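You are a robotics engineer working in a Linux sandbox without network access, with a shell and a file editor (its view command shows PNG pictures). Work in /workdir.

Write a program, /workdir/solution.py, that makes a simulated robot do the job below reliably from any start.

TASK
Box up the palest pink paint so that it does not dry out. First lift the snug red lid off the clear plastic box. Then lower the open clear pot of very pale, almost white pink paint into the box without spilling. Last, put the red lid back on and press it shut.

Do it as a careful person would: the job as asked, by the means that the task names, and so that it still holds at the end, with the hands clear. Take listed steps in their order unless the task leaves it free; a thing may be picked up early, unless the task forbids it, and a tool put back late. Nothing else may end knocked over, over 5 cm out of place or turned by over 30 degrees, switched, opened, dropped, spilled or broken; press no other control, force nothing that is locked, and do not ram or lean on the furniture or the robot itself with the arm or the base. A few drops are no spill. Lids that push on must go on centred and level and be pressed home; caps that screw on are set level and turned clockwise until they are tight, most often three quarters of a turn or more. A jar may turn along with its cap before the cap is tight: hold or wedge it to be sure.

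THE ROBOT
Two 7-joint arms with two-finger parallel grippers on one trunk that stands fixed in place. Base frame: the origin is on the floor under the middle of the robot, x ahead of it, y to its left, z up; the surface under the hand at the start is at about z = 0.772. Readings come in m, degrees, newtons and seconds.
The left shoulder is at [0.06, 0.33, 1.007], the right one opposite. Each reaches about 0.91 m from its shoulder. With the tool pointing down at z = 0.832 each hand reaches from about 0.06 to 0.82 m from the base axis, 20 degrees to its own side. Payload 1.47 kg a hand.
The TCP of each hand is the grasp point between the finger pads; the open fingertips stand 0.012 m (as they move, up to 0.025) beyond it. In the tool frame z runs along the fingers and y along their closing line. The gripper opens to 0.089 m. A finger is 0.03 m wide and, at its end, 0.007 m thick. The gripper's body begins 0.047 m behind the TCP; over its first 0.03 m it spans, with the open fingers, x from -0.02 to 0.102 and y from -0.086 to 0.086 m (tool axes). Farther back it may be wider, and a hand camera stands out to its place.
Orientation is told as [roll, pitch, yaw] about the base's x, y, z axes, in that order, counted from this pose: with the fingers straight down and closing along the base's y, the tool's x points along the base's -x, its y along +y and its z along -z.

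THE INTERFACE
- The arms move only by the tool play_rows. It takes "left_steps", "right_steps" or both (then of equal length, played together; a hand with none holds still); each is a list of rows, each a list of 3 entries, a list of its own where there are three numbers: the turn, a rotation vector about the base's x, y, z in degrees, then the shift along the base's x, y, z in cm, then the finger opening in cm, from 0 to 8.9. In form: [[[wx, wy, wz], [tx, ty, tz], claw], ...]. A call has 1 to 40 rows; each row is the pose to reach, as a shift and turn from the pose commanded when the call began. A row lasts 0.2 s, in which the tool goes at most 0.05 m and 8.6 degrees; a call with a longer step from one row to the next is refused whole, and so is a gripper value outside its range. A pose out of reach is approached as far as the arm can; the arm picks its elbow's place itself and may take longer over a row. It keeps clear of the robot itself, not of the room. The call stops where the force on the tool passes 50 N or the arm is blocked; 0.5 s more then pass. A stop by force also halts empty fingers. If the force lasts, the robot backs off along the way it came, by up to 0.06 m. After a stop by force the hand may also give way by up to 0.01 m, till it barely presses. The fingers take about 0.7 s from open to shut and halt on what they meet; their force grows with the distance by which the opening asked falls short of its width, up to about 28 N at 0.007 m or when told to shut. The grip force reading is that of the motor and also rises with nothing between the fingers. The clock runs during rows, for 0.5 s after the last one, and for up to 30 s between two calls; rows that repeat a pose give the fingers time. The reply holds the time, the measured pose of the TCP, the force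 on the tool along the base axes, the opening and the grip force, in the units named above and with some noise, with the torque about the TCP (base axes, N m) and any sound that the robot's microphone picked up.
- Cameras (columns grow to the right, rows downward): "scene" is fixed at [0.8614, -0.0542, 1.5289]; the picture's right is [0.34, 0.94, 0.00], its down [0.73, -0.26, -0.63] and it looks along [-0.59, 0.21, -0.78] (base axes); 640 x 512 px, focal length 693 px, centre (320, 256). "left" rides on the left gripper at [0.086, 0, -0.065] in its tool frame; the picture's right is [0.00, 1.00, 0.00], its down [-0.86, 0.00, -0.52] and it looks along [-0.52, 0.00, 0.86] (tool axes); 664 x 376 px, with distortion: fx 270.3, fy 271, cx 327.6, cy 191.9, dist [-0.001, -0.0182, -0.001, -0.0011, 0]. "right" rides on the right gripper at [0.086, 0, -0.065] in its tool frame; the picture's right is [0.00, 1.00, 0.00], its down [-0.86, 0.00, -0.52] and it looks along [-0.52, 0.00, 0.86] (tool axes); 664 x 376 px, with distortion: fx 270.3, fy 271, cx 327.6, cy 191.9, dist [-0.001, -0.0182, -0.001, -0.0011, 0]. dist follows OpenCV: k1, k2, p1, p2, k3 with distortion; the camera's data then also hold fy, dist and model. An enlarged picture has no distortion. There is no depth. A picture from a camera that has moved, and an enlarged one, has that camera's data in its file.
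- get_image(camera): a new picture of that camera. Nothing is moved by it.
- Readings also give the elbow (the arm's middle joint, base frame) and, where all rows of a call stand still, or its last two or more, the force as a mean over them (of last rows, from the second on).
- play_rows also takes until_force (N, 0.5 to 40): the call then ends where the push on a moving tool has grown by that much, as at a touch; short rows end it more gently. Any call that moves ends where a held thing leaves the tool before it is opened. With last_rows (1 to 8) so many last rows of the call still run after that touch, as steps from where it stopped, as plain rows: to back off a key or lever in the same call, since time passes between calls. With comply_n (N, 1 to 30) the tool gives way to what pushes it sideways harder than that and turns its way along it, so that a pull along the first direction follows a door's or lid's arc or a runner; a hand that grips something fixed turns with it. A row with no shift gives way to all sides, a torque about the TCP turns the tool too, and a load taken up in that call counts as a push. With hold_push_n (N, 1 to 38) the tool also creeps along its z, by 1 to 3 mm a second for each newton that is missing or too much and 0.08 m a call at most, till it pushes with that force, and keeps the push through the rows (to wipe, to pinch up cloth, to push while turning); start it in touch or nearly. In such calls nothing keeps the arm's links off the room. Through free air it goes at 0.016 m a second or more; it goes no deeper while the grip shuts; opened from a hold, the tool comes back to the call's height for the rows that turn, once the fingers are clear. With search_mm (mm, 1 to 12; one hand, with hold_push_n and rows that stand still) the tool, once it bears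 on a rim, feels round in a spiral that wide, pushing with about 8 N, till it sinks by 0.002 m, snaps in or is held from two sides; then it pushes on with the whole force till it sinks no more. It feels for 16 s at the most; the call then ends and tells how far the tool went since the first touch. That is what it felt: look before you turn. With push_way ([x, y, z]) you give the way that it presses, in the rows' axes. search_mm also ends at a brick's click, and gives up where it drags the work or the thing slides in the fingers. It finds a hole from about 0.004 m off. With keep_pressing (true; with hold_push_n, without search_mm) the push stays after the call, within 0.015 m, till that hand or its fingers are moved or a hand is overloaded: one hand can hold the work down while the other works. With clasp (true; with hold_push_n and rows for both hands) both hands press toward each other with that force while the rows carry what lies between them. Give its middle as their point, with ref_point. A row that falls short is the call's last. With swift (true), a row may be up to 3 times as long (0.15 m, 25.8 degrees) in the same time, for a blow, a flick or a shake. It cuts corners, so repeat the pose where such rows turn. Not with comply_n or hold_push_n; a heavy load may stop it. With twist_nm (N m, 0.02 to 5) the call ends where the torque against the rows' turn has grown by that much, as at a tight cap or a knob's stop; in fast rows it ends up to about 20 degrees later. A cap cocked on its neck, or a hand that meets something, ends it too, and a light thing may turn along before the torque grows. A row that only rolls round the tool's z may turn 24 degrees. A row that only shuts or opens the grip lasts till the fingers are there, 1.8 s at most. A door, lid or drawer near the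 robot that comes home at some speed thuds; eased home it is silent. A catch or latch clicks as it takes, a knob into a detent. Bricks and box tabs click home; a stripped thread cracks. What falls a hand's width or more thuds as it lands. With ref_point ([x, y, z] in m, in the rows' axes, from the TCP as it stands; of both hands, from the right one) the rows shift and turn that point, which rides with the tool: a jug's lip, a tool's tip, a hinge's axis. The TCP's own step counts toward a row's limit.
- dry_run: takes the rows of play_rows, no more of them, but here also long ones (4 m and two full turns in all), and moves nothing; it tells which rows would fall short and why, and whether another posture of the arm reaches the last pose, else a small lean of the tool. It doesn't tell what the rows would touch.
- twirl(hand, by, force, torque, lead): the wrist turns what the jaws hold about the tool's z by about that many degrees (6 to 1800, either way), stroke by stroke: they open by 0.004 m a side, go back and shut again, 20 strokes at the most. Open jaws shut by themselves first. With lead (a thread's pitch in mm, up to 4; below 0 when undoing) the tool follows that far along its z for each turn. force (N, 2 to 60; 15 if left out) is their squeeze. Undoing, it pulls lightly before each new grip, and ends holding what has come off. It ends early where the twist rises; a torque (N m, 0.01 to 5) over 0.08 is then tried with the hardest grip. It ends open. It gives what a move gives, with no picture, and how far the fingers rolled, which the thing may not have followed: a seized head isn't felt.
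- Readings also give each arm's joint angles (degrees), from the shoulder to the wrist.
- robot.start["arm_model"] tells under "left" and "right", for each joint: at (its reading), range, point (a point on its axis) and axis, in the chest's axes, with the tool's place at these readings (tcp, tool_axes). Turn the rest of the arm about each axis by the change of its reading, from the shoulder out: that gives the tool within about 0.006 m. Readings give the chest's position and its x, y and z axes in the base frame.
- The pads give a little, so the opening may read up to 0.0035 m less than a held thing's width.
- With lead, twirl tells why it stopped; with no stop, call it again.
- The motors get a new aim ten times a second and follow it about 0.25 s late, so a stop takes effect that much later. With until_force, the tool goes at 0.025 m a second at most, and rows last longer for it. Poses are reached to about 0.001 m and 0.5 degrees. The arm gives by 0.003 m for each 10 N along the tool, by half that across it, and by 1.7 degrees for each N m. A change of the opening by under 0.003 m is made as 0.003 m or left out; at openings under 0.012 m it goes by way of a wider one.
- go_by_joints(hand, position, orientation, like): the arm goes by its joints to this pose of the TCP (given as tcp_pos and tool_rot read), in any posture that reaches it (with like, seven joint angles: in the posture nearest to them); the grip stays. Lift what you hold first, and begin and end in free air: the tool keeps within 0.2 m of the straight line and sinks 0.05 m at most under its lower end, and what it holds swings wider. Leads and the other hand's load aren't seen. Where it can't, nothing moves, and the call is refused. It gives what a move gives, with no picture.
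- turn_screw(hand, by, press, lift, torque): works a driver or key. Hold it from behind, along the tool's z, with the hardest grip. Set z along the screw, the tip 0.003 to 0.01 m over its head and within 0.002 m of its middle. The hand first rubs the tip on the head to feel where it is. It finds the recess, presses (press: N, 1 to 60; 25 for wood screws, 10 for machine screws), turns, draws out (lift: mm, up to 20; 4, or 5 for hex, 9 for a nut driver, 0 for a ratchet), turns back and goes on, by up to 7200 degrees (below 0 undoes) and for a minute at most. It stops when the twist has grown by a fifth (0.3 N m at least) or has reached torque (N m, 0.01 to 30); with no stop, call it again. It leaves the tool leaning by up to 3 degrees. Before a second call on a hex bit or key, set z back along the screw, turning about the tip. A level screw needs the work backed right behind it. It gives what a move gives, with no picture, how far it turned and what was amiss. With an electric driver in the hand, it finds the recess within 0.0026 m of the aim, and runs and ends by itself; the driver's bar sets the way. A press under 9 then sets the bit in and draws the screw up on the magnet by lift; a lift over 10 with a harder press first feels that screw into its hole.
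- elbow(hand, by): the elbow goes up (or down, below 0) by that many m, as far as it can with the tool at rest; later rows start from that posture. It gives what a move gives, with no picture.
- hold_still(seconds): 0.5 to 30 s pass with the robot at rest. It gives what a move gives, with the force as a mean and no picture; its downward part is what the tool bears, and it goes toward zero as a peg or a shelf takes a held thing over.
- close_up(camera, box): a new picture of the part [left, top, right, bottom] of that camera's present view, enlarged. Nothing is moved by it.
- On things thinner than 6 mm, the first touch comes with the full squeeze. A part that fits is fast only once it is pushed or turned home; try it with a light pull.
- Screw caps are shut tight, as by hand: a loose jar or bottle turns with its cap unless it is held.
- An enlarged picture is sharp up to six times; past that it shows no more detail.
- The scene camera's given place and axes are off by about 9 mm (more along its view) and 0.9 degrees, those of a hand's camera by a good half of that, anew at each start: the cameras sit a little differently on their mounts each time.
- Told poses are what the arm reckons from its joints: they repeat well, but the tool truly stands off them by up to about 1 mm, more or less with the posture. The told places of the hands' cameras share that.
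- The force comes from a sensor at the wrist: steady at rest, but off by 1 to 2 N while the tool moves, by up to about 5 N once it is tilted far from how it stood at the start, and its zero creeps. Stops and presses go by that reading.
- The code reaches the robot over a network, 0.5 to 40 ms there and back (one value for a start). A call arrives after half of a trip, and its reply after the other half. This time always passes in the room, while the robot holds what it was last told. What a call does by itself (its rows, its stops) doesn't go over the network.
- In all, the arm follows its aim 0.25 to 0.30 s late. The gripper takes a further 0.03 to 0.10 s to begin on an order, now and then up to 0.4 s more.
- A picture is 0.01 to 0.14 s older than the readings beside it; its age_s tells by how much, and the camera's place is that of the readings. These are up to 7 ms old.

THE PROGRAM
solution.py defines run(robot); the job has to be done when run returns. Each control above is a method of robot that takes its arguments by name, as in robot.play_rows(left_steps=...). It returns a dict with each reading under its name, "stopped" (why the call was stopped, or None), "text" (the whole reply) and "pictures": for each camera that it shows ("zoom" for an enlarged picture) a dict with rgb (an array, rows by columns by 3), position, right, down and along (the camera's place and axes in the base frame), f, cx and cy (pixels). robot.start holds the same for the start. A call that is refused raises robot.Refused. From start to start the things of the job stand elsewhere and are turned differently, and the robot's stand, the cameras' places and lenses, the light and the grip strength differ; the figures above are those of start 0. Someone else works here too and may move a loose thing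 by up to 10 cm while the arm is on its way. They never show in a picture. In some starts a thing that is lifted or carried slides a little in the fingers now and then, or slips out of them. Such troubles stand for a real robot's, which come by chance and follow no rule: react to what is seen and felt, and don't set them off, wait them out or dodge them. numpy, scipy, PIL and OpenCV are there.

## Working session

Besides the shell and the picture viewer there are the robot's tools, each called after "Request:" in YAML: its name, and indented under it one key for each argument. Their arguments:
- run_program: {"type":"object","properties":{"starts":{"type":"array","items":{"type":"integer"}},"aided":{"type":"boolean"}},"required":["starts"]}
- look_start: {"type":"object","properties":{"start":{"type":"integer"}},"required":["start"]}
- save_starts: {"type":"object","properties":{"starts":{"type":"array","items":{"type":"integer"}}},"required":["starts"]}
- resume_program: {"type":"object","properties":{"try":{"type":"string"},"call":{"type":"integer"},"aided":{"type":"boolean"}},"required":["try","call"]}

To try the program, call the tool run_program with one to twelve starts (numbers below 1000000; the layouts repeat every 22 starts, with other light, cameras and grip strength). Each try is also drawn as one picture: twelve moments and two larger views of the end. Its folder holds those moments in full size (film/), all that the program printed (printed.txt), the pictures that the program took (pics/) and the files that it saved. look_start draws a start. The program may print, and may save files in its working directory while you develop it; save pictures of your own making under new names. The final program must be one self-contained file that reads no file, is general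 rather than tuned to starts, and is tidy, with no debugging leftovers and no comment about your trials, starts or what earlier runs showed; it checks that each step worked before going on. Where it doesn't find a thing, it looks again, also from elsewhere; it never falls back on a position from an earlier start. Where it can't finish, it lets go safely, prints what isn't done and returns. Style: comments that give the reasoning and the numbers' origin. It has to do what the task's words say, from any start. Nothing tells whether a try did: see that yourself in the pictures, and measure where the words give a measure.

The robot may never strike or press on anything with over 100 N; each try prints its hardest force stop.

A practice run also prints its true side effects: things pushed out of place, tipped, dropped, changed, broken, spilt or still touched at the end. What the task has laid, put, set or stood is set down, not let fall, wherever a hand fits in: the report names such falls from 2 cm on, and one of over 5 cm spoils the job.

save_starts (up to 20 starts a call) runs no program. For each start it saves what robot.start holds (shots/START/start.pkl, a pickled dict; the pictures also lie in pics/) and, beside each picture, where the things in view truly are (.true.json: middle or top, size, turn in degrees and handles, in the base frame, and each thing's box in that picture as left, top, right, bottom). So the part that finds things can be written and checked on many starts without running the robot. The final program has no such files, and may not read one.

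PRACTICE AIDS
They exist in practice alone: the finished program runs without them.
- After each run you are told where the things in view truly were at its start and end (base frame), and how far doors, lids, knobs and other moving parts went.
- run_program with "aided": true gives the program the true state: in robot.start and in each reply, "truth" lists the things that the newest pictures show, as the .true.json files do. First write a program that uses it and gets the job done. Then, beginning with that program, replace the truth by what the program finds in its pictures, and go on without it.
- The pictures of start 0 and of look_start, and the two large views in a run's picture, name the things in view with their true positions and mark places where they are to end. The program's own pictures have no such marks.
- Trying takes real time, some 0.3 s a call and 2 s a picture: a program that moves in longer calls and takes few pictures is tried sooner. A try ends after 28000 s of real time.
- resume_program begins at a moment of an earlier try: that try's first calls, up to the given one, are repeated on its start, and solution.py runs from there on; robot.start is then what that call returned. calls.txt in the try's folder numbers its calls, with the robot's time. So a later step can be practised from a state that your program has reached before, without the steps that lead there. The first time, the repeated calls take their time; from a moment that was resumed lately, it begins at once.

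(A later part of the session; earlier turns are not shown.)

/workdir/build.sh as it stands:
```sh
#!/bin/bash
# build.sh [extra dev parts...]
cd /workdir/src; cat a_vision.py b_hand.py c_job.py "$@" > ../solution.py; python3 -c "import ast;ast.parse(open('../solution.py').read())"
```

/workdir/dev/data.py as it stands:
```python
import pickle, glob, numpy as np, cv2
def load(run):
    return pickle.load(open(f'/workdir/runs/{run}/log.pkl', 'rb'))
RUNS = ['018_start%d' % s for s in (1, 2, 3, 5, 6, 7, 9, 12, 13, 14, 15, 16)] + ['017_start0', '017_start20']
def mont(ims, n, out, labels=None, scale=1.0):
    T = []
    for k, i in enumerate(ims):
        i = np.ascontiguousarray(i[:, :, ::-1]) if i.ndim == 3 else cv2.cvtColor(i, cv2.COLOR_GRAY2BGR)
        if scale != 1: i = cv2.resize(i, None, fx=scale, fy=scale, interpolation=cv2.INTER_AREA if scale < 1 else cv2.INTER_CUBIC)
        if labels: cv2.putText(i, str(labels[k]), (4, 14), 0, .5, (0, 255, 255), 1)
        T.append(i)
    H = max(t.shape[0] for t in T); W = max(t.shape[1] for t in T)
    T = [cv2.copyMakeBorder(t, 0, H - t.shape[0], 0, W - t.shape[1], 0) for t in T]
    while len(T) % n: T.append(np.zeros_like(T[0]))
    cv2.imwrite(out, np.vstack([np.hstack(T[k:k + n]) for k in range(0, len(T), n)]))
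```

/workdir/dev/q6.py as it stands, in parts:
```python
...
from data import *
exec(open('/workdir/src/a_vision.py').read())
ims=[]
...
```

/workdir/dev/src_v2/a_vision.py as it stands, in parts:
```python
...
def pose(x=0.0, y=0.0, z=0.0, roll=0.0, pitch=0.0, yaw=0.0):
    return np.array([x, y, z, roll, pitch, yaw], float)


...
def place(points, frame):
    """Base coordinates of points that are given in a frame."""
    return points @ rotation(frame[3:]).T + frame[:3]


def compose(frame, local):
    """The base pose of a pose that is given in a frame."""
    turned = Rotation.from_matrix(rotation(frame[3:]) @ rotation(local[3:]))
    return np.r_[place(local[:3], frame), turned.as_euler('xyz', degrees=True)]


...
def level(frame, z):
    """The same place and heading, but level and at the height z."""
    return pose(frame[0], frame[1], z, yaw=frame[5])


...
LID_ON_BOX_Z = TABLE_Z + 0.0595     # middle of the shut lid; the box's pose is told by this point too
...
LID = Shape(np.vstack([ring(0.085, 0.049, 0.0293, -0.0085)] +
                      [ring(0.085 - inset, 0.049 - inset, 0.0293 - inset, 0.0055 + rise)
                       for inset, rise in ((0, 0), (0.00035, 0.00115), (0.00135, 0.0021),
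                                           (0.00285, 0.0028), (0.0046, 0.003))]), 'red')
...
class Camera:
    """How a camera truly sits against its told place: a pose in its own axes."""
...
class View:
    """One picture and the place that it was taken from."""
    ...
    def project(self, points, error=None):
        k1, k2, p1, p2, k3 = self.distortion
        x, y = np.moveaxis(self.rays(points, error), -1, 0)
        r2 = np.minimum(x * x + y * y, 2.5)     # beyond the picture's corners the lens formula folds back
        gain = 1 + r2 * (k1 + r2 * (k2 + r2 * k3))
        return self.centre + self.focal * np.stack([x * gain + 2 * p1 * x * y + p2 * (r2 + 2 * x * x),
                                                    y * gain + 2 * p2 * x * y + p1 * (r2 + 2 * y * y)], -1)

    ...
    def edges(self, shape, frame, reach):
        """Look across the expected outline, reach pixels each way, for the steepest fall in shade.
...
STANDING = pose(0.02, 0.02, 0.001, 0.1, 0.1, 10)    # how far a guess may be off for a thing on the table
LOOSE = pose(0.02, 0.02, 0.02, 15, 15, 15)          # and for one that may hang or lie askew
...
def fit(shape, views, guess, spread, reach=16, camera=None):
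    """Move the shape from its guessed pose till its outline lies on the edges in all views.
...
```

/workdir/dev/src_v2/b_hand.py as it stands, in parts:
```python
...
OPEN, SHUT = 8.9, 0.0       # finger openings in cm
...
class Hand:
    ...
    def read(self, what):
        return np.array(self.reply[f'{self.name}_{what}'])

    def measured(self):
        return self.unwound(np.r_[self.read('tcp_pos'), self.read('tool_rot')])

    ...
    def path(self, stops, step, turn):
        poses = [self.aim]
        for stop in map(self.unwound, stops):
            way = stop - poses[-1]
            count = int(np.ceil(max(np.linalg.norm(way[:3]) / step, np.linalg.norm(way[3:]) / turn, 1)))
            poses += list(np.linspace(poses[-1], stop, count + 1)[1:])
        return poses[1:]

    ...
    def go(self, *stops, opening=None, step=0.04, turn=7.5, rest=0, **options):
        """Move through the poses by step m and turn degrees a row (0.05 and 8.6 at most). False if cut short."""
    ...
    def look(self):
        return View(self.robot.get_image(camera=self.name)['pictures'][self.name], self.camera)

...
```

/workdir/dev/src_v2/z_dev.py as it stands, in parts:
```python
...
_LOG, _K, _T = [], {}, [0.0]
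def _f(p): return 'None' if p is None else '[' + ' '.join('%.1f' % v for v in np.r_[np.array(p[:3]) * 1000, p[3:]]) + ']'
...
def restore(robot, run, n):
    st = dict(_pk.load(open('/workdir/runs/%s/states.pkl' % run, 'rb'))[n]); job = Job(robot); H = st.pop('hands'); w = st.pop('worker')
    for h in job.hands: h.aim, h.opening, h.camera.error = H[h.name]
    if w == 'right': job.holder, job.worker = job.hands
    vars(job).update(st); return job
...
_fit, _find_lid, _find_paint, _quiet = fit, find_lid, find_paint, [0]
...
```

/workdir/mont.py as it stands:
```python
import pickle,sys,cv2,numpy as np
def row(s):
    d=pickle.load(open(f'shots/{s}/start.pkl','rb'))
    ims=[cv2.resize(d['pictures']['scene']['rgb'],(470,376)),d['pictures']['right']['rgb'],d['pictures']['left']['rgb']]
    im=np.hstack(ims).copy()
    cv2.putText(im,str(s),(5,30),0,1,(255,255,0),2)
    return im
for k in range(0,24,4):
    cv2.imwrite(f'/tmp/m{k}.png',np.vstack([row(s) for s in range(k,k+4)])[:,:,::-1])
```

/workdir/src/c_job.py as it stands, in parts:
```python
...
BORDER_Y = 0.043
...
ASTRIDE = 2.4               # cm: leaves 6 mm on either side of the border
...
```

```bash
cd /workdir && sed -n 1,58p runs/052_start3/trace.txt | grep "fit\|find\|TRUE" | cut -c1-170; grep -n "TRUE odd" runs/052_start3/trace.txt; cat dev/mont.py; ls dev; cat runs/052_start10/printed.txt; sed -n 68,72p runs/052_start10/calls.txt
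```

```text
        TRUE odd [0.58, 0.0, 0.802] yaw 0.0 tilt 0
        TRUE pot [0.635, -0.114, 0.799] yaw -95.0 tilt 0
        TRUE lid [0.58, 0.0, 0.831] yaw 0.0 tilt 0
      find_lid spot_box 0 ('[569.2 -9.9 827.0 0.7 0.2 0.4]', 1.0, '[0.6 1.5 1.8 0.4 0.6 0.6]')
      find_lid calibrate 1 ('[580.6 4.1 827.9 0.6 0.2 0.3]', 0.99, '[0.3 0.1 0.5 0.7 0.5 0.2]')
      find_lid calibrate 2 ('[575.1 -0.5 828.1 -0.8 0.6 0.3]', 1.0, '[0.3 0.1 0.4 0.5 0.5 0.3]')
      find_lid calibrate 3 ('[581.7 -6.0 829.2 -0.6 0.5 -0.0]', 1.0, '[0.4 0.2 0.3 1.2 0.8 0.1]')
      fit calibrate 3 LID [580.2 -0.9 832.4 -0.0 0.0 0.1] vs guess [-0.4 -0.5 0.9 -0.0 0.0 -0.2] [0.98 1.   1.  ] cam [-2.3 0.1 -3.7 -0.4 -0.6 -0.2]
      find_lid calibrate 4 ('[576.0 3.3 825.7 -0.1 0.9 0.0]', 1.0, '[0.2 0.2 0.5 0.8 0.4 0.2]')
      find_lid calibrate 5 ('[583.3 1.3 826.0 0.9 0.3 -0.1]', 1.0, '[0.3 0.2 0.4 0.5 0.5 0.3]')
      find_lid calibrate 6 ('[582.7 -5.2 827.1 0.7 0.1 0.0]', 1.0, '[0.3 0.1 0.3 1.2 0.8 0.1]')
      fit calibrate 6 LID [578.9 -0.9 830.8 0.0 0.0 -0.9] vs guess [-3.8 -2.2 -0.7 0.0 0.0 -0.9] [1.   0.99 1.  ] cam [-3.6 1.3 -3.4 -0.6 -0.3 0.9]
      find_lid locate_lid 7 ('[580.5 0.0 832.7 0.4 0.9 0.2]', 1.0, '[0.2 0.1 0.4 1.2 0.6 0.1]')
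      fit lid_still_there 8 LID [579.7 -1.0 831.2 0.0 0.1 0.2] vs guess [-0.8 -1.0 -0.3 0.0 0.1 0.0] [1.] 
      fit lid_still_there 9 LID [579.9 -1.7 832.5 0.0 0.2 0.1] vs guess [0.2 -0.8 1.0 0.0 0.2 -0.1] [0.96] 
      fit lid_still_there 10 LID [580.9 -2.0 832.9 0.0 0.3 0.6] vs guess [1.0 -0.3 1.4 0.0 0.3 0.5] [0.95] 
      fit tie_cameras 13 LID [580.7 -3.5 829.3 -0.0 0.1 -0.7] vs guess [-0.2 -1.5 -2.2 -0.0 0.1 -1.3] [0.9] 
      fit tie_cameras 13 LID [580.7 -3.5 829.3 -0.0 0.1 -0.7] vs guess [0.0 0.0 0.0 0.0 0.0 0.0] [0.98] cam [-3.0 3.3 -0.6 -0.0 0.2 0.8]
      fit lid_still_there 14 LID [580.0 -1.8 829.3 -0.0 0.0 -0.6] vs guess [-0.7 1.7 -2.2 -0.0 0.0 0.1] [0.93] 
        TRUE lid [0.581, -0.001, 0.856] yaw -1.0 tilt 0
        TRUE lid [0.583, 0.096, 0.858] yaw 2.0 tilt 0
        TRUE lid [0.588, 0.114, 0.785] yaw 2.0 tilt 3
1:        TRUE odd [0.58, 0.0, 0.802] yaw 0.0 tilt 0
84:        TRUE odd [0.58, -0.019, 0.802] yaw 0.0 tilt 0
330:        TRUE odd [0.579, -0.001, 0.802] yaw 0.0 tilt 0
import sys,glob,os
from PIL import Image, ImageDraw
def mont(items, out, cols, w):
    ims=[]
    for p,l in items:
        im=Image.open(p).convert('RGB'); h=int(w*376/664)
        if im.size[0]!=664: im=im.crop((0,150,640,512))
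        im=im.resize((w,h)); d=ImageDraw.Draw(im); d.rectangle((0,0,7*len(l)+4,13),fill='black'); d.text((2,1),l,fill='yellow'); ims.append(im)
    rows=(len(ims)+cols-1)//cols; h=ims[0].size[1]
    M=Image.new('RGB',(cols*w,rows*h))
    for i,im in enumerate(ims): M.paste(im,((i%cols)*w,(i//cols)*h))
    M.save(out)
def pics(run):
    return sorted(glob.glob(run+'/pics/*.png'))
if __name__=='__main__':
    mode=sys.argv[1]
    if mode=='run':
        P=pics(sys.argv[2])[int(sys.argv[3]):]
        mont([(p,os.path.basename(p)[:-4]) for p in P],'/tmp/m.png',4,400)
    else:
        items=[]
        for run in sorted(glob.glob(f'runs/{sys.argv[2]}_start*')):
            P=pics(run); s=run.split('start')[1]
            items+= [(P[-2],s+' end '+os.path.basename(P[-2])[:-4]),(P[-1],s+' end '+os.path.basename(P[-1])[:-4])]
        mont(items,'/tmp/m.png',4,400)
cal.py
cal2.py
data.py
e1.py
e10.py
e11.py
e12.py
e13.py
e14.py
e15.py
e16.py
e2.py
e3.py
e4.py
e5.py
e6.py
e7.py
e8.py
e9.py
ed.py
ends.py
exp.txt
final_v1.py
final_v2.py
lay.py
learn_lid.py
lib.py
lib2.py
mont.py
p1.py
p2.py
p3.py
p4.py
p5.py
p6.py
p7.py
q1.py
q2.py
q3.py
q4.py
q5.py
q6.py
q7.py
show.py
src_v2
sum.py
t1.py
t10.py
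t2.py
t3.py
t4.py
t5.py
t6.py
t7.py
t8.py
t9.py
vis0.py
vis1.py
Done: the pot is in the box and the lid is shut.
t 219.1
68 90.3 s play_rows
69 91.9 s play_rows
70 96.5 s play_rows
71 97.7 s play_rows
72 98.9 s play_rows
```

```bash
cd /workdir && cat dev/show.py | head -60; cat dev/lib2.py | head -60; python3 - <<'E'
import pickle
L=pickle.load(open('runs/052_start3/log.pkl','rb'))
for i,l in enumerate(L):
    if i in range(4,15) or i in range(38,48): print(i,l['n'],l['tag'],l['cam'])
E
```

```text
import sys; sys.path.insert(0,'/workdir/dev')
from data import *
L=load(sys.argv[1]); idx=[int(a) for a in sys.argv[4:]] or range(len(L))
mont([L[i]['pic']['rgb'] for i in idx],int(sys.argv[2]),'/tmp/m.png',['%d %s'%(i,L[i]['tag']) for i in idx],float(sys.argv[3]))
import numpy as np, cv2, time, pickle
from scipy.spatial.transform import Rotation as Rot
R0 = np.diag([-1., 1., -1.])
UP = np.array([0, 0, 1.])
def rot(rpy): return Rot.from_euler('xyz', rpy, degrees=True).as_matrix() @ R0
def Rz(a): return Rot.from_euler('z', a, degrees=True).as_matrix()
POT = 'pot of pale pink paint'
class Truth:
    def __init__(s, robot):
        s.r = robot; s.k = {}; s.log = []; s.last = robot.start; s.up(robot.start, 'start')
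    held = None
    def up(s, rep, tag, hand=None):
        if 'left_tcp_pos' in rep: s.last = rep
        for t in rep.get('truth') or []:
            n = t['name']
            if n in ('lid', 'odds box', POT):
                o = s.k.get(n)
                if n == s.held and hand is not None:
                    rel = rot(hand.read('tool_rot')).T @ (np.array(t['centre']) - hand.read('tcp_pos'))
                    print('      rel', n[:3], np.round(1000 * rel).astype(int), round((t['yaw'] - hand.read('tool_rot')[2] + 90) % 180 - 90), t['tilt'], 'z', t['centre'][2], 'w', hand.read('gripper_width'), s.last['time_s'])
                elif o is not None and (np.linalg.norm(np.array(o['centre']) - t['centre']) > 0.0025 or abs(o['yaw'] - t['yaw']) > 1 or abs(o['tilt'] - t['tilt']) > 1):
                    print('   *', tag, n[:4], t['centre'], t['yaw'], t['tilt'], 't', s.last['time_s'])
                s.k[n] = t
    def look(s, h, tag):
        rep = s.r.get_image(camera=h); s.up(rep, tag)
        s.log.append(dict(tag=tag, cam=h, pic=rep['pictures'][h], truth=rep.get('truth'), known=dict(s.k), rd={k: v for k, v in s.last.items() if k not in ('pictures', 'truth')}))
    def c(s, n): return np.array(s.k[n]['centre'][:2] + [0.])
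    def yaw(s, n): return s.k[n]['yaw']
class Hand:
    def __init__(s, robot, name, t):
        s.r, s.name, s.t = robot, name, t; s.side = 1 if name == 'left' else -1; s.claw = 8.9; s.sync()
    def read(s, key): return np.array(s.t.last[s.name + '_' + key])
    def sync(s):
        s.pos = s.read('tcp_pos'); s.rpy = s.read('tool_rot'); s.rpy[2] = s.unwrap(s.rpy[2])
    def unwrap(s, yaw): return s.side * ((s.side * yaw + 50) % 360 - 50)
    def rows(s, path, step, turn):
        p, a = s.pos, s.rpy; out = []
        for q, b in path:
            b = np.array([b[0], b[1], s.unwrap(b[2])], float)
            n = max(1, int(np.ceil(max(np.linalg.norm(q - p) / step, np.linalg.norm(b - a) / turn))))
            for k in range(1, n + 1): out.append((p + (q - p) * k / n, a + (b - a) * k / n))
            p, a = q, b
        return out
    def enc(s, poses):
        p0, Ra = s.pos, rot(s.rpy)
        return [[list(Rot.from_matrix(rot(a) @ Ra.T).as_rotvec(degrees=True)), list(100 * (p - p0)), s.claw] for p, a in poses]
    def go(s, pos=None, rpy=None, claw=None, step=0.04, turn=7.5, hold=0, tag='.', chunk=40, **kw):
        pos = s.pos if pos is None else np.array(pos, float); rpy = s.rpy if rpy is None else rpy
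        if claw is not None: s.claw = claw
        poses = s.rows([(pos, rpy)], step, turn); poses += poses[-1:] * hold
        n = int(np.ceil(len(poses) / max(1, np.ceil(len(poses) / chunk), np.ceil(abs(poses[-1][1][2] - s.rpy[2]) / 150))))
        for k in range(0, len(poses), n):
            r = s.play(s.enc(poses[k:k + n]), tag, **kw)
            short = [v for k_, v in r.items() if 'reach' in k_]
            if short: print('   SHORT', tag, s.name, s.read('tcp_pos'), short, s.read('joint angles'))
            if r['stopped'] or short: s.sync(); break
            s.pos, s.rpy = poses[k:k + n][-1]
        return r
    def by(s, d, **kw): return s.go(s.pos + d, **kw)
    def grip(s, claw, tag='.'): return s.go(claw=claw, hold=1, tag=tag)
4 12 calibrate right
5 14 calibrate right
6 16 calibrate right
7 19 locate_lid left
8 22 lid_still_there left
9 24 lid_still_there left
10 27 lid_still_there left
11 29 tie_cameras right
12 31 tie_cameras right
13 32 tie_cameras left
14 35 lid_still_there right
38 167 align_lid right
39 168 align_lid left
40 170 align_lid right
41 171 align_lid left
42 173 align_lid right
43 174 align_lid left
44 176 align_lid right
45 177 align_lid left
46 181 lid_lies_in_seat right
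47 182 lid_lies_in_seat left
```

```bash
cd /workdir && cat > dev/r1.py <<'E'
import sys,pickle,numpy as np,cv2
sys.path.insert(0,'/workdir/dev')
ns={}; exec(open('/workdir/src/a_vision.py').read(),ns); globals().update(ns)
np.set_printoptions(suppress=True,precision=2,linewidth=200)
run=sys.argv[1]
L=pickle.load(open(f'/workdir/runs/{run}/log.pkl','rb')); S=pickle.load(open(f'/workdir/runs/{run}/states.pkl','rb'))
def f(p): return '[' + ' '.join('%.1f' % v for v in np.r_[np.array(p[:3]) * 1000, p[3:]]) + ']'
def view(i):
    c=Camera(); c.error=S[L[i]['n']]['hands'][L[i]['cam']][2].copy(); return View(L[i]['pic'],c)
def draw(v,p,scale=2):
    im=cv2.resize(v.rgb.astype(np.uint8),None,fx=scale,fy=scale,interpolation=cv2.INTER_CUBIC)
    pts,found,nrm,n=v.edges(LID,p,4)
    for a,b,m in zip(v.project(place(pts,p)),found,nrm):
        d=(a-b)@m
        cv2.circle(im,tuple(np.int32((a+0.5)*scale)),2,(0,255,0) if abs(d)<1 else (0,0,255),-1)
    return im
if __name__=='__main__':
    ims=[]
    for i,j in ((12,13),(40,41),(46,47)):
        vs=[view(i),view(j)]; t=L[j]['known']['lid']; g=pose(*t['centre'],yaw=t['yaw'])
        print(i,'truth',t['centre'],t['yaw'],t['tilt'])
        for sel in ([0],[1],[0,1]):
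            r=fit(LID,[vs[k] for k in sel],g,LOOSE); print('  ',sel,f(r.pose),r.support,f(r.doubt))
        ims.append(np.hstack([draw(v,r.pose) for v in vs]))
    im=np.vstack(ims); im=cv2.resize(im,None,fx=0.62,fy=0.62,interpolation=cv2.INTER_AREA); cv2.imwrite('/tmp/m.png',im[...,::-1])
E
python3 dev/r1.py 052_start3
```

```text
12 truth [0.58, 0.0, 0.831] 0.0 0
   [0] [581.2 -3.5 828.9 0.1 0.7 -0.6] [0.91] [0.1 0.1 0.2 0.4 0.2 0.1]
   [1] [580.7 -3.5 829.3 -0.0 0.1 -0.7] [0.98] [0.1 0.1 0.1 0.2 0.1 0.1]
   [0, 1] [580.7 -3.5 829.3 -0.1 0.1 -0.7] [0.91 0.99] [0.1 0.1 0.0 0.1 0.1 0.1]
40 truth [0.581, -0.021, 0.859] -1.0 1
   [0] [579.8 -22.7 856.8 1.9 1.0 -0.8] [0.79] [0.1 0.1 0.2 0.3 0.1 0.1]
   [1] [579.6 -24.6 856.9 1.5 0.3 -1.1] [0.76] [0.1 0.1 0.1 0.1 0.1 0.1]
   [0, 1] [580.2 -22.8 856.8 -0.2 0.2 -0.7] [0.43 0.62] [0.1 0.1 0.1 0.1 0.1 0.1]
46 truth [0.58, -0.022, 0.838] 0.0 9
   [0] [580.6 -22.1 836.9 8.8 0.4 -0.9] [0.9] [0.1 0.1 0.2 0.4 0.2 0.1]
   [1] [580.5 -24.2 835.5 9.0 0.1 -1.1] [0.95] [0.1 0.1 0.1 0.2 0.1 0.1]
   [0, 1] [580.8 -22.1 835.0 5.3 0.2 -0.9] [0.47 0.67] [0.1 0.1 0.1 0.2 0.1 0.1]
```

View /tmp/m.png

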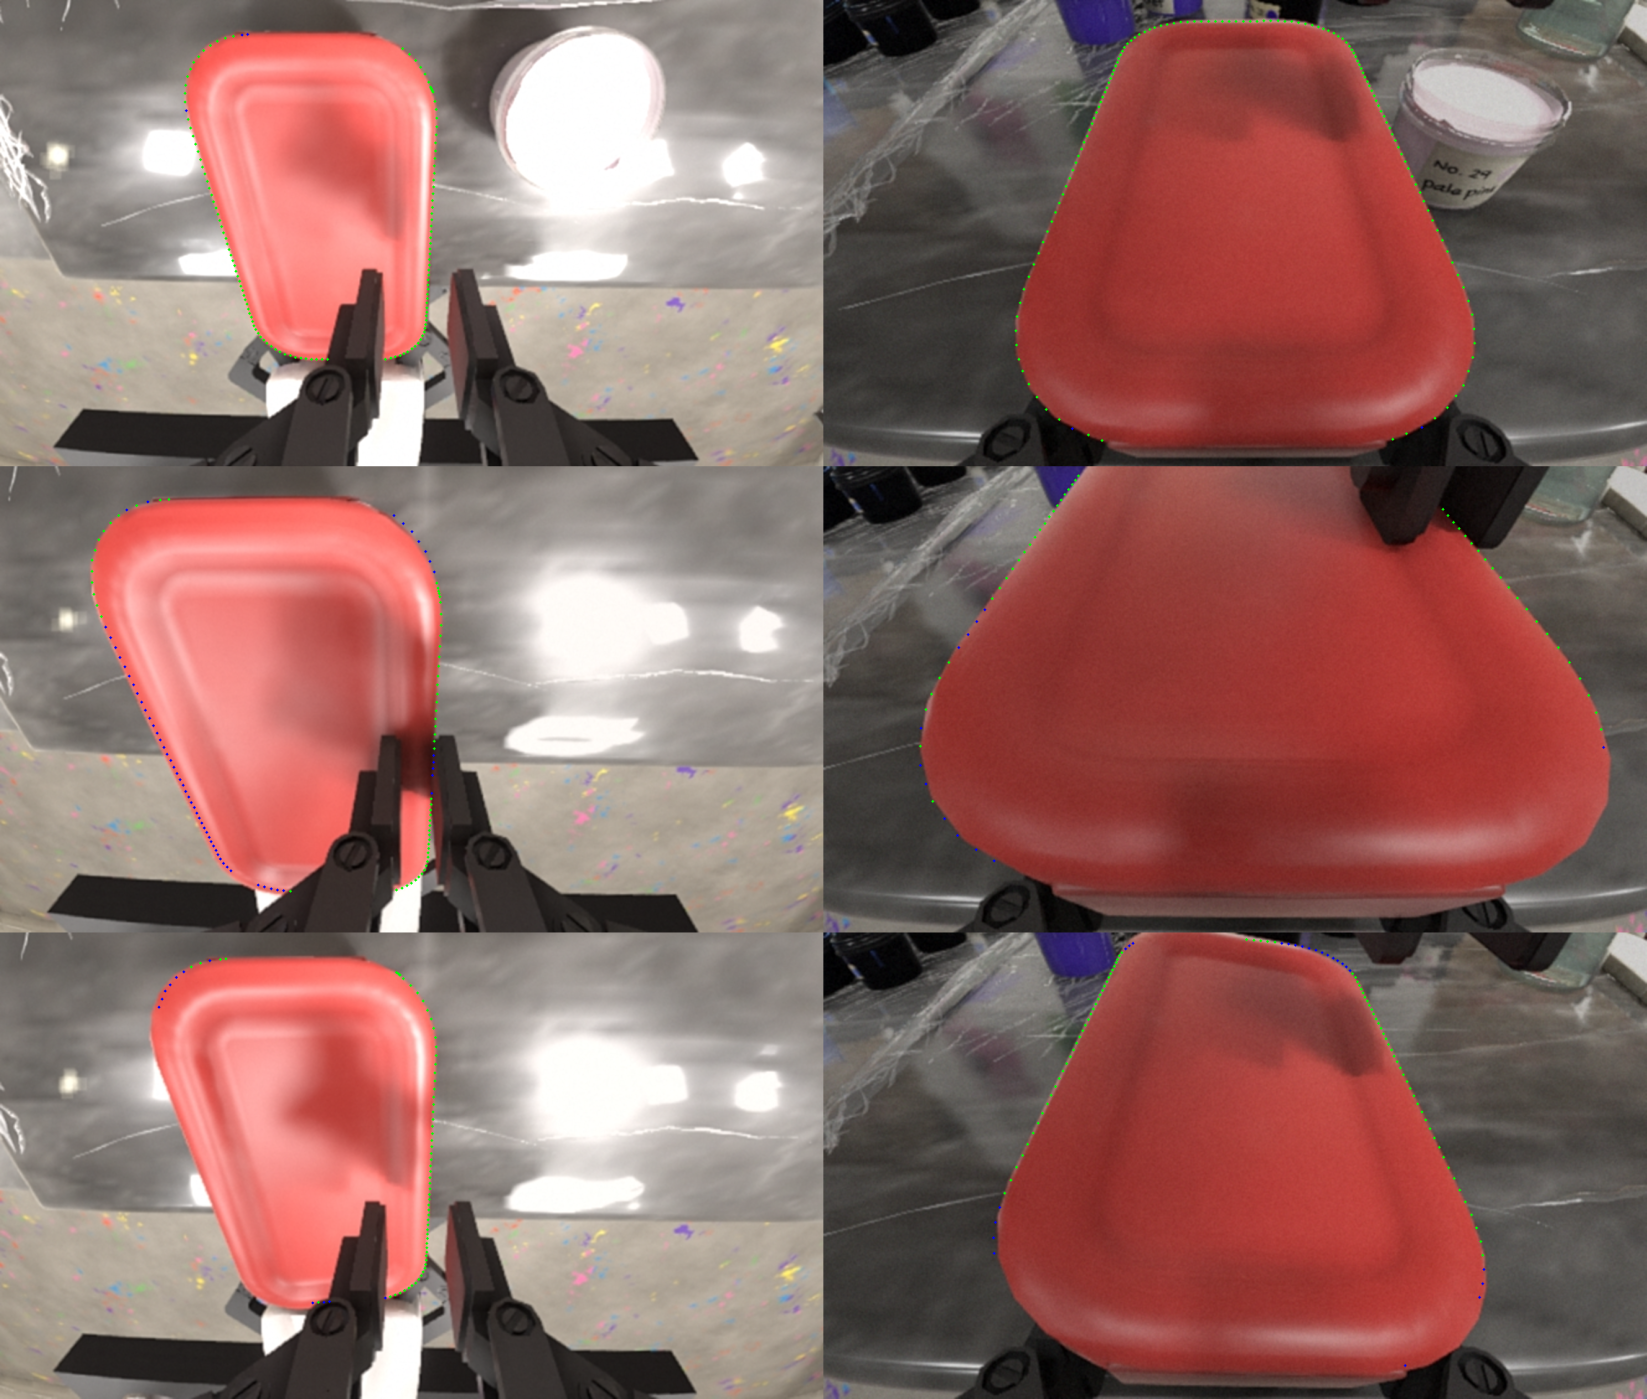

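```bash
cd /workdir && cat > dev/r2.py <<'E'
import glob,re,numpy as np
rows=[]
for r in sorted(glob.glob('/workdir/runs/0[2-5]*_start*')):
    try: T=open(r+'/trace.txt').read().split('\n')
    except Exception: continue
    tie=[k for k,l in enumerate(T) if 'fit tie_cameras' in l]
    if not tie: continue
    nxt=[l for l in T[tie[-1]:] if 'fit lid_still_there' in l]
    al=[l for l in T if 'fit align_lid' in l]
    if not nxt or not al: continue
    g=lambda l,n:[float(v) for v in re.findall(r'\[(.*?)\]',l)[n].split()]
    a=g(T[tie[0]],0); b=g(nxt[0],0)
    sup=np.median([g(l,2) for l in al],0)
    hand=[l.split()[3] for l in T if ' tie_cameras ' in l and 'fit' not in l and 'paint' not in l][0]
    rows.append((r.split('/')[-1],hand,np.round(np.subtract(b,a),1)[[0,1,2,5]],np.round(sup,2),len(al)))
seen=set()
for r in rows:
    s=r[0].split('start')[1]
    if s in seen and r[0][:3]<'049': continue
    seen.add(s); print(*r)
E
python3 dev/r2.py; python3 - <<'E'
import pickle,numpy as np
L=pickle.load(open('/workdir/runs/052_start3/log.pkl','rb'))
for i in (11,12,14,38,40,46):
    l=L[i]; print(i,l['tag'],l['pic'].get('age_s'),l['rd'].get('right_tcp_pos'),l['rd'].get('right_tool_rot'),l['pic']['position'],l['rd'].get('right_joint angles'),l['rd'].get('time_s'))
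print(L[12]['pic'].keys(), L[12]['rd'].keys())
E
sed -n 30,42p runs/052_start3/trace.txt | cut -c1-150
```

```text
020_start3 r [0.8 0.6 0.4 0. ] [0.61 0.72] 3
021_start0 l [-0.8  0.  -0.3  0.1] [0.53 0.66] 8
021_start1 r [-0.2 -0.1  0.1  0. ] [0.72 0.71] 7
021_start12 l [ 0.   0.3 -0.1  0. ] [0.83 0.68] 6
021_start15 l [-0.4 -0.4 -0.3  0.1] [0.7 0.7] 4
021_start16 l [-0.9 -0.5 -0.2  0.1] [0.79 0.74] 6
021_start2 r [0.1 0.8 0.1 0. ] [0.44 0.79] 2
021_start5 r [ 0.  -0.4  0.2  0. ] [0.84 0.76] 4
024_start20 r [-0.4  0.4 -0.2  0. ] [0.78 0.76] 2
024_start22 l [-0.1  0.1  0.   0. ] [0.51 0.69] 3
024_start25 r [-0.9 -0.5 -0.2 -0.2] [0.78 0.72] 2
024_start26 l [ 0.  -0.2 -0.1 -0. ] [0.51 0.62] 5
024_start30 l [-0.3 -0.2 -0.1  0.1] [0.69 0.76] 2
024_start31 l [-0.7 -0.2 -0.3  0. ] [0.57 0.73] 2
024_start32 l [-0.4 -0.2  0.2  0. ] [0.53 0.75] 2
024_start33 l [-0.3  0.1  0.2  0. ] [0.8 0.7] 2
024_start35 l [-0.4  0.2  0.3 -0.1] [0.79 0.72] 3
024_start6 l [-0.2 -0.1  0.1  0. ] [0.49 0.69] 3
024_start7 l [-0.7 -0.2  0.3  0.1] [0.47 0.67] 5
025_start36 r [-0.2 -0.1  0.2  0.1] [0.7  0.74] 2
025_start37 l [-0.5 -0.2  0.   0. ] [0.43 0.72] 3
025_start38 l [-1.  -0.1 -0.7  0.1] [0.66 0.61] 4
025_start39 l [-1.   0.7  0.   0.1] [0.58 0.75] 3
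025_start40 l [-0.1 -0.8  0.2  0. ] [0.75 0.54] 2
025_start41 l [-0.6 -0.9  0.7 -0.1] [0.44 0.63] 3
025_start42 r [0.  1.4 1.  0.1] [0.6  0.64] 2
025_start43 l [-1.2 -0.2 -0.4  0.1] [0.69 0.69] 5
025_start45 r [-0.3  0.1 -0.5  0. ] [0.81 0.72] 2
025_start46 r [-0.3  0.6 -0.2 -0.1] [0.73 0.69] 4
025_start49 r [ 0.1 -0.2  0.5  0. ] [0.55 0.71] 3
025_start56 l [-0.2  0.  -0.3  0.1] [0.81 0.7 ] 2
026_start47 r [-0.6  0.9  1.2  0.1] [0.42 0.62] 8
026_start48 l [-0.3 -0.3  0.   0.1] [0.62 0.64] 2
026_start50 l [-0.7 -0.2 -0.4  0.1] [0.8  0.64] 5
026_start57 l [-0.6 -0.2 -0.1  0.1] [0.66 0.67] 5
026_start58 r [-0.5  0.1 -0.1  0. ] [0.47 0.66] 4
026_start60 l [-0.5 -0.2 -0.5  0. ] [0.72 0.68] 4
026_start64 r [0.  0.7 0.6 0. ] [0.74 0.74] 3
026_start66 l [-0.2  1.2 -1.8  0.1] [0.56 0.36] 3
026_start67 r [-0.7  0.9  0.  -0.1] [0.28 0.64] 3
026_start71 r [-0.5  0.   0.2  0. ] [0.76 0.65] 3
034_start72 l [-0.4  0.2  0.   0. ] [0.81 0.78] 3
034_start73 l [-0.7 -0.2  0.2  0. ] [0.52 0.65] 2
034_start74 l [-0.6 -0.3  0.4  0. ] [0.45 0.53] 4
034_start75 l [-0.1 -0.5  0.2  0. ] [0.46 0.57] 2
034_start76 l [-0.6 -0.3 -0.3  0.1] [0.52 0.59] 5
034_start77 l [-0.6 -0.4 -0.5  0. ] [0.54 0.69] 5
034_start78 l [-1.  -0.5 -0.8  0.1] [0.56 0.74] 7
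034_start80 r [-0.5  0.2  0.2  0. ] [0.62 0.72] 2
034_start81 l [ 0.1 -0.2 -0.3  0.1] [0.74 0.69] 3
035_start82 l [-0.9 -0.1 -0.1  0.1] [0.83 0.62] 2
035_start83 l [-0.2 -0.1  0.1  0. ] [0.85 0.8 ] 2
035_start84 l [-0.1 -0.2 -0.4  0. ] [0.59 0.7 ] 2
035_start85 l [-0.4  0.  -0.3  0. ] [0.76 0.76] 6
035_start86 r [-0.4 -0.3 -0.4 -0.1] [0.82 0.6 ] 2
035_start87 l [ 0.  -0.2 -0.1  0. ] [0.72 0.48] 4
035_start88 l [ 0.1 -0.2 -0.5  0.1] [0.71 0.69] 3
035_start89 r [-0.1  0.2 -0.3  0. ] [0.8  0.75] 3
035_start90 r [-0.3  0.4 -0.5 -0.1] [0.4  0.51] 2
035_start91 r [0.1 0.5 0.6 0. ] [0.56 0.7 ] 5
036_start100 l [ 0.  -0.7 -0.4  0. ] [0.78 0.78] 3
036_start102 r [-0.3  0.1  0.2  0. ] [0.56 0.64] 6
036_start92 l [-0.8 -0.9 -0.1 -0.1] [0.83 0.53] 5
036_start93 r [-0.3  0.6 -0.3  0. ] [0.63 0.64] 3
036_start94 l [-0.5  0.1 -0.5  0.1] [0.74 0.66] 2
036_start97 l [ 0.  -0.4  0.2  0. ] [0.68 0.67] 3
039_start1108 l [-0.6 -0.3 -0.3  0. ] [0.83 0.68] 5
039_start1120 r [0.  0.6 0.5 0. ] [0.46 0.68] 2
044_start14 r [-0.5 -0.2 -0.5  0. ] [0.75 0.7 ] 2
044_start4 l [-0.3 -0.1  0.   0. ] [0.83 0.68] 3
044_start8 l [-0.3 -0.1  0.   0. ] [0.62 0.76] 2
045_start23 r [0.4 0.1 0.  0. ] [0.44 0.72] 2
049_start2217 l [-0.6  0.  -1.   0.2] [0.64 0.53] 5
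050_start1 r [-0.1 -0.1 -0.2  0. ] [0.74 0.79] 9
050_start14 r [-0.5  0.  -0.4 -0.1] [0.7 0.7] 8
050_start16 l [-0.8 -0.5 -0.1  0.1] [0.76 0.78] 10
050_start20 r [ 0.1  0.  -0.2 -0.1] [0.78 0.74] 6
050_start4 l [0.4 0.  0.4 0. ] [0.62 0.68] 10
050_start8 l [-0.4 -1.1  0.3 -0.1] [0.49 0.65] 7
051_start11 l [-0.2 -0.1  0.   0. ] [0.81 0.74] 8
051_start13 l [ 0.  -0.3 -0.2  0.1] [0.53 0.77] 5
051_start19 l [-1.  -0.1 -0.4  0.1] [0.68 0.71] 8
051_start2 r [-0.1  0.6  0.   0. ] [0.62 0.76] 10
051_start20 r [-0.6  0.5  0.  -0.1] [0.74 0.78] 7
051_start6 l [ 0.  -1.3  0.6  0. ] [0.74 0.67] 9
052_start10 l [-0.3 -0.3 -0.2  0. ] [0.46 0.64] 2
052_start15 l [-0.3 -0.3  0.   0. ] [0.51 0.67] 3
052_start18 l [-0.3 -1.9  0.5  0. ] [0.51 0.73] 3
052_start21 l [-0.9 -0.1 -0.3  0.2] [0.74 0.58] 3
052_start3 r [-0.7  1.7  0.   0.1] [0.42 0.55] 17
052_start7 l [-0.4 -0.4  0.3  0. ] [0.48 0.68] 2
11 tie_cameras 0.083 None None [ 0.6217 -0.0028  1.087 ] None None
12 tie_cameras 0.076 None None [ 0.6665 -0.0448  0.9676] None None
14 lid_still_there 0.088 None None [ 0.6351 -0.0473  0.9739] None None
38 align_lid 0.09 None None [ 0.664  -0.0655  0.9544] None None
40 align_lid 0.069 None None [ 0.6654 -0.0687  0.951 ] None None
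46 lid_lies_in_seat 0.087 None None [ 0.6658 -0.0678  0.9608] None None
dict_keys(['position', 'right', 'down', 'along', 'f', 'cx', 'cy', 'fy', 'dist', 'model', 'age_s', 'rgb']) dict_keys(['stopped', 'text', 'taken'])
      fit lid_still_there 9 LID [579.9 -1.7 832.5 0.0 0.2 0.1] vs guess [0.2 -0.8 1.0 0.0 0.2 -0.1] [0.96] 
 25  45.6 grip_box l [520.2 -1.5 799.4 0.0 67.9 180.0] F [-0.2, -0.4, 0.0] w 0.0888    
 26  47.0 grip_box l [520.0 -1.8 799.8 -0.1 67.9 179.9] F [0.0, -0.6, -0.2] w 0.0788    
      fit lid_still_there 10 LID [580.9 -2.0 832.9 0.0 0.3 0.6] vs guess [1.0 -0.3 1.4 0.0 0.3 0.5] [0.95] 
 28  50.3 tie_cameras r [557.1 -2.0 1001.9 -0.1 15.3 179.8] F [-0.2, -0.4, 0.3] w 0.0888    
 30  51.6 tie_cameras r [581.7 -44.5 902.6 -0.2 0.0 -179.4] F [-0.2, 0.1, 0.2] w 0.0241    
      fit tie_cameras 13 LID [580.7 -3.5 829.3 -0.0 0.1 -0.7] vs guess [-0.2 -1.5 -2.2 -0.0 0.1 -1.3] [0.9] 
      fit tie_cameras 13 LID [580.7 -3.5 829.3 -0.0 0.1 -0.7] vs guess [0.0 0.0 0.0 0.0 0.0 0.0] [0.98] cam [-3.0 3.3 -0.6 -0.0 0.2 0.8]
      paint tie_cameras 13 [633.0 -115.5 818.0 0.0 0.0 0.0]
 34  54.4 pinch_lid r [550.2 -45.8 908.7 0.1 0.0 179.2] F [-0.3, 0.0, 0.2] w 0.0241    
      fit lid_still_there 14 LID [580.0 -1.8 829.3 -0.0 0.0 -0.6] vs guess [-0.7 1.7 -2.2 -0.0 0.0 0.1] [0.93] 
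 36  55.4 pinch_lid r [549.4 -44.5 868.2 0.0 0.1 179.3] F [-0.1, -0.4, 0.5] w 0.0241    
 37  57.1 pinch_lid r [549.7 -44.4 860.9 -0.1 0.1 179.2] F [-0.4, 0.1, 1.0] w 0.0241 STOP stopped in row 6 (right hand): the force on t   
```

```bash
cd /workdir && cat > src/x_res.py <<'E'

def _run(robot):
    job = restore(robot, '052_start3', 29); w = job.worker
    w.go(compose(job.lid, pose(0, w.side * BORDER_Y, 0.07, yaw=180)), opening=ASTRIDE)
    for k in range(3):
        v = w.look(); found = _fit(LID, [v], level(job.lid, LID_ON_BOX_Z), STANDING, reach=32)
        print(k, 'tcp', _f(w.measured()), 'cam', v.position, 'lid', _f(found.pose), found.support)
        w.reply = robot.hold_still(seconds=0.5)
    for d in (pose(y=-0.04), pose(y=0.04), pose(z=0.04), pose(x=0.04)):
        home = w.aim
        w.go(home + d); w.go(home)
        for k in range(2):
            v = w.look(); found = _fit(LID, [v], level(job.lid, LID_ON_BOX_Z), STANDING, reach=32)
            print('from', d[:3], k, 'tcp', _f(w.measured()), 'lid', _f(found.pose), found.support)
            w.reply = robot.hold_still(seconds=0.5)
E
./build.sh z_dev.py x_res.py
```

```text
(no output)
```

Request:
resume_program:
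  try: "052_start3"
  call: 29
  aided: true

```text
start 3: the program ran to its end; ended at 74 s after 31 calls; force stops 0; side effects: lid box is still touched; picture: runs/053_start3/film.png
truly, at the start (base frame, m): odds box middle [0.58, 0.0, 0.802], turned 0.0 degrees; pot of pale pink paint middle [0.635, -0.114, 0.799], turned -95.0 degrees; lid middle [0.58, 0.0, 0.831], turned 0.0 degrees
truly, at the end (base frame, m): odds box middle [0.58, -0.001, 0.802], turned 0.0 degrees; pot of pale pink paint middle [0.635, -0.114, 0.799], turned -95.0 degrees; lid middle [0.58, -0.001, 0.831], turned 0.0 degrees; pot of violet paint middle [0.827, -0.045, 0.799], turned -143.0 degrees; pot of violet paint middle [0.821, 0.119, 0.799], turned -139.0 degrees; pot of violet paint middle [0.881, 0.062, 0.855], turned -121.0 degrees; pot lid middle [0.881, 0.061, 0.822], turned -125.0 degrees; pot of violet paint middle [0.881, 0.061, 0.799], turned -125.0 degrees; pot of purple paint middle [0.903, -0.041, 0.799], turned -141.0 degrees; rinse jar middle [0.81, -0.295, 0.822], turned -90.0 degrees; pot of violet paint middle [0.908, -0.133, 0.799], turned 28.0 degrees; pot of violet paint middle [0.898, 0.136, 0.799], turned -137.0 degrees; pot of violet paint middle [0.962, 0.07, 0.855], turned -122.0 degrees; pot lid middle [0.962, 0.069, 0.822], turned -112.0 degrees; pot of violet paint middle [0.962, 0.069, 0.799], turned -112.0 degrees; pot of purple paint middle [0.985, -0.101, 0.799], turned -140.0 degrees
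0 tcp [581.9 -45.1 902.0 0.1 0.1 -179.5] cam [ 0.6667 -0.0443  0.9672] lid [580.4 -1.8 829.7 -0.0 0.1 -0.5] [0.9]
1 tcp [581.8 -44.7 902.5 0.1 0.2 -179.5] cam [ 0.6663 -0.0441  0.9678] lid [580.1 -1.7 829.9 -0.0 0.1 -0.5] [0.9]
2 tcp [581.8 -44.7 902.5 0.1 0.2 -179.5] cam [ 0.6663 -0.0441  0.9678] lid [580.2 -1.5 830.0 -0.0 0.1 -0.5] [0.9]
from [ 0.   -0.04  0.  ] 0 tcp [582.5 -46.2 902.6 -0.1 0.1 -179.5] lid [580.4 -1.3 830.0 -0.0 0.1 -0.4] [0.90714286]
from [ 0.   -0.04  0.  ] 1 tcp [582.4 -46.1 902.5 -0.1 0.1 -179.5] lid [580.4 -1.6 829.9 -0.0 0.1 -0.4] [0.89285714]
from [0.   0.04 0.  ] 0 tcp [581.0 -44.3 902.6 -0.1 0.1 -179.5] lid [580.2 -1.7 829.8 -0.0 0.1 -0.5] [0.9]
from [0.   0.04 0.  ] 1 tcp [581.2 -44.4 902.7 -0.1 0.1 -179.5] lid [580.1 -1.6 829.7 -0.0 0.1 -0.5] [0.90714286]
from [0.   0.   0.04] 0 tcp [581.8 -45.3 902.4 -0.1 0.1 -179.5] lid [580.5 -1.5 830.4 -0.0 0.1 -0.4] [0.92857143]
from [0.   0.   0.04] 1 tcp [581.7 -45.3 902.4 -0.1 0.1 -179.5] lid [580.2 -1.7 829.8 -0.0 0.1 -0.5] [0.91428571]
from [0.04 0.   0.  ] 0 tcp [582.1 -44.4 903.1 -0.1 0.1 -179.5] lid [580.1 -1.2 829.9 -0.0 0.1 -0.5] [0.89285714]
from [0.04 0.   0.  ] 1 tcp [582.1 -44.5 903.0 -0.1 0.1 -179.5] lid [580.0 -1.3 830.0 -0.0 0.1 -0.5] [0.9]
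t 74.1
```

```bash
cd /workdir && cat > src/x_res.py <<'E'

def _run(robot):
    job = restore(robot, '052_start3', 29); w = job.worker
    home = w.aim
    for n in range(14):
        w.go(compose(job.lid, pose(0, w.side * BORDER_Y, 0.07, yaw=180)), opening=ASTRIDE)
        out = []
        for k in range(2):
            v = w.look(); found = _fit(LID, [v], level(job.lid, LID_ON_BOX_Z), STANDING, reach=32)
            out.append('age %.2f tcp %s lid %s' % (_LOG[-1]['pic']['age_s'], _f(w.measured()), _f(found.pose)))
            if k == 0: w.reply = robot.hold_still(seconds=0.5)
        print(n, ' | '.join(out))
        w.go(home, opening=OPEN)
E
./build.sh z_dev.py x_res.py
```

```text
(no output)
```

Request:
resume_program:
  try: "052_start3"
  call: 29
  aided: true

```text
start 3: the program ran to its end; ended at 104 s after 70 calls; force stops 0; side effects: lid box is still touched; picture: runs/054_start3/film.png
truly, at the start (base frame, m): odds box middle [0.58, 0.0, 0.802], turned 0.0 degrees; pot of pale pink paint middle [0.635, -0.114, 0.799], turned -95.0 degrees; lid middle [0.58, 0.0, 0.831], turned 0.0 degrees
truly, at the end (base frame, m): odds box middle [0.58, -0.001, 0.802], turned 0.0 degrees; pot of pale pink paint middle [0.635, -0.114, 0.799], turned -95.0 degrees; lid middle [0.58, -0.001, 0.831], turned 0.0 degrees; pot of violet paint middle [0.827, -0.045, 0.799], turned -143.0 degrees; pot of violet paint middle [0.821, 0.119, 0.799], turned -139.0 degrees; pot of violet paint middle [0.881, 0.062, 0.855], turned -121.0 degrees; pot of violet paint middle [0.881, 0.061, 0.799], turned -125.0 degrees; pot lid middle [0.881, 0.061, 0.822], turned -125.0 degrees; pot of purple paint middle [0.903, -0.041, 0.799], turned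 -141.0 degrees; pot of violet paint middle [0.898, 0.136, 0.799], turned -137.0 degrees; pot of violet paint middle [0.908, -0.133, 0.799], turned 28.0 degrees; rinse jar middle [0.81, -0.295, 0.822], turned -90.0 degrees; finished canvas middle [0.62, 0.43, 0.756], turned -99.0 degrees; pot of violet paint middle [0.962, 0.069, 0.799], turned -112.0 degrees; pot lid middle [0.962, 0.069, 0.822], turned -112.0 degrees
0 age 0.08 tcp [581.3 -44.3 902.6 -0.2 0.0 -179.4] lid [580.8 -3.3 829.2 -0.0 0.1 -0.7] | age 0.06 tcp [581.5 -44.5 902.9 -0.3 0.1 -179.4] lid [580.2 -1.4 829.9 -0.0 0.1 -0.5]
1 age 0.08 tcp [581.6 -44.8 902.7 -0.1 0.2 -179.6] lid [580.4 -2.0 829.7 -0.0 0.1 -0.5] | age 0.09 tcp [581.5 -44.7 902.8 -0.1 0.3 -179.5] lid [580.2 -1.3 830.0 -0.0 0.1 -0.4]
2 age 0.08 tcp [581.7 -45.3 902.6 -0.1 -0.2 -179.7] lid [580.3 -1.9 829.3 -0.0 0.1 -0.5] | age 0.08 tcp [581.6 -45.1 902.9 -0.1 -0.1 -179.7] lid [580.3 -1.4 829.9 -0.0 0.1 -0.5]
3 age 0.08 tcp [581.6 -45.8 901.8 0.0 -0.1 -179.5] lid [580.3 -1.8 829.6 -0.0 0.1 -0.5] | age 0.08 tcp [581.5 -45.3 902.3 0.0 0.0 -179.5] lid [580.2 -1.5 829.9 -0.0 0.1 -0.4]
4 age 0.08 tcp [581.9 -43.9 903.3 -0.2 0.0 -179.5] lid [580.4 -1.1 830.4 -0.0 0.1 -0.4] | age 0.09 tcp [581.3 -45.2 902.8 -0.1 0.0 -179.5] lid [580.1 -1.6 829.8 -0.0 0.1 -0.5]
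5 age 0.06 tcp [581.7 -45.6 902.4 -0.2 0.0 -179.4] lid [580.4 -1.4 830.2 -0.0 0.1 -0.4] | age 0.09 tcp [581.6 -45.1 902.9 -0.2 0.1 -179.4] lid [580.4 -1.3 829.9 -0.0 0.1 -0.5]
6 age 0.09 tcp [582.5 -43.5 904.6 -0.2 0.1 -179.5] lid [581.1 0.2 831.9 -0.0 0.1 -0.5] | age 0.09 tcp [581.6 -44.5 902.1 -0.1 0.0 -179.6] lid [580.2 -1.4 829.8 -0.0 0.1 -0.4]
7 age 0.08 tcp [582.0 -45.2 902.5 -0.3 0.1 -179.6] lid [580.5 -2.2 829.5 -0.0 0.1 -0.5] | age 0.09 tcp [581.9 -45.0 902.9 -0.3 0.2 -179.6] lid [580.1 -1.3 829.8 -0.0 0.1 -0.5]
8 age 0.08 tcp [581.7 -44.5 903.1 -0.1 0.0 -179.5] lid [580.3 -1.5 829.8 -0.0 0.1 -0.5] | age 0.09 tcp [581.8 -44.5 903.1 -0.1 0.0 -179.5] lid [580.3 -1.4 829.8 -0.0 0.1 -0.5]
9 age 0.09 tcp [581.7 -44.9 902.4 -0.1 0.1 -179.5] lid [580.7 -1.8 829.6 -0.0 0.1 -0.5] | age 0.08 tcp [581.5 -44.5 902.8 -0.1 0.2 -179.5] lid [580.4 -1.5 829.9 -0.0 0.1 -0.5]
10 age 0.07 tcp [581.3 -44.6 903.1 0.1 0.0 -179.5] lid [580.2 -1.9 829.6 -0.0 0.1 -0.5] | age 0.09 tcp [581.2 -44.2 903.5 0.1 0.1 -179.5] lid [580.5 -1.9 829.7 -0.0 0.1 -0.5]
11 age 0.07 tcp [581.2 -44.2 903.0 -0.2 0.1 -179.4] lid [580.3 -1.6 829.7 -0.0 0.1 -0.5] | age 0.08 tcp [581.2 -44.2 903.0 -0.2 0.2 -179.4] lid [580.2 -1.4 830.0 -0.0 0.1 -0.5]
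12 age 0.07 tcp [581.8 -44.5 902.8 0.0 -0.1 -179.5] lid [580.4 -1.9 829.7 -0.0 0.1 -0.5] | age 0.07 tcp [581.7 -44.3 903.1 0.1 0.0 -179.5] lid [580.3 -1.6 829.9 -0.0 0.1 -0.5]
13 age 0.07 tcp [581.6 -44.5 902.6 -0.1 0.0 -179.6] lid [580.5 -2.0 829.6 -0.0 0.1 -0.5] | age 0.09 tcp [581.6 -44.4 903.2 -0.1 0.1 -179.6] lid [580.3 -1.6 830.0 -0.0 0.1 -0.5]
t 104.3
```

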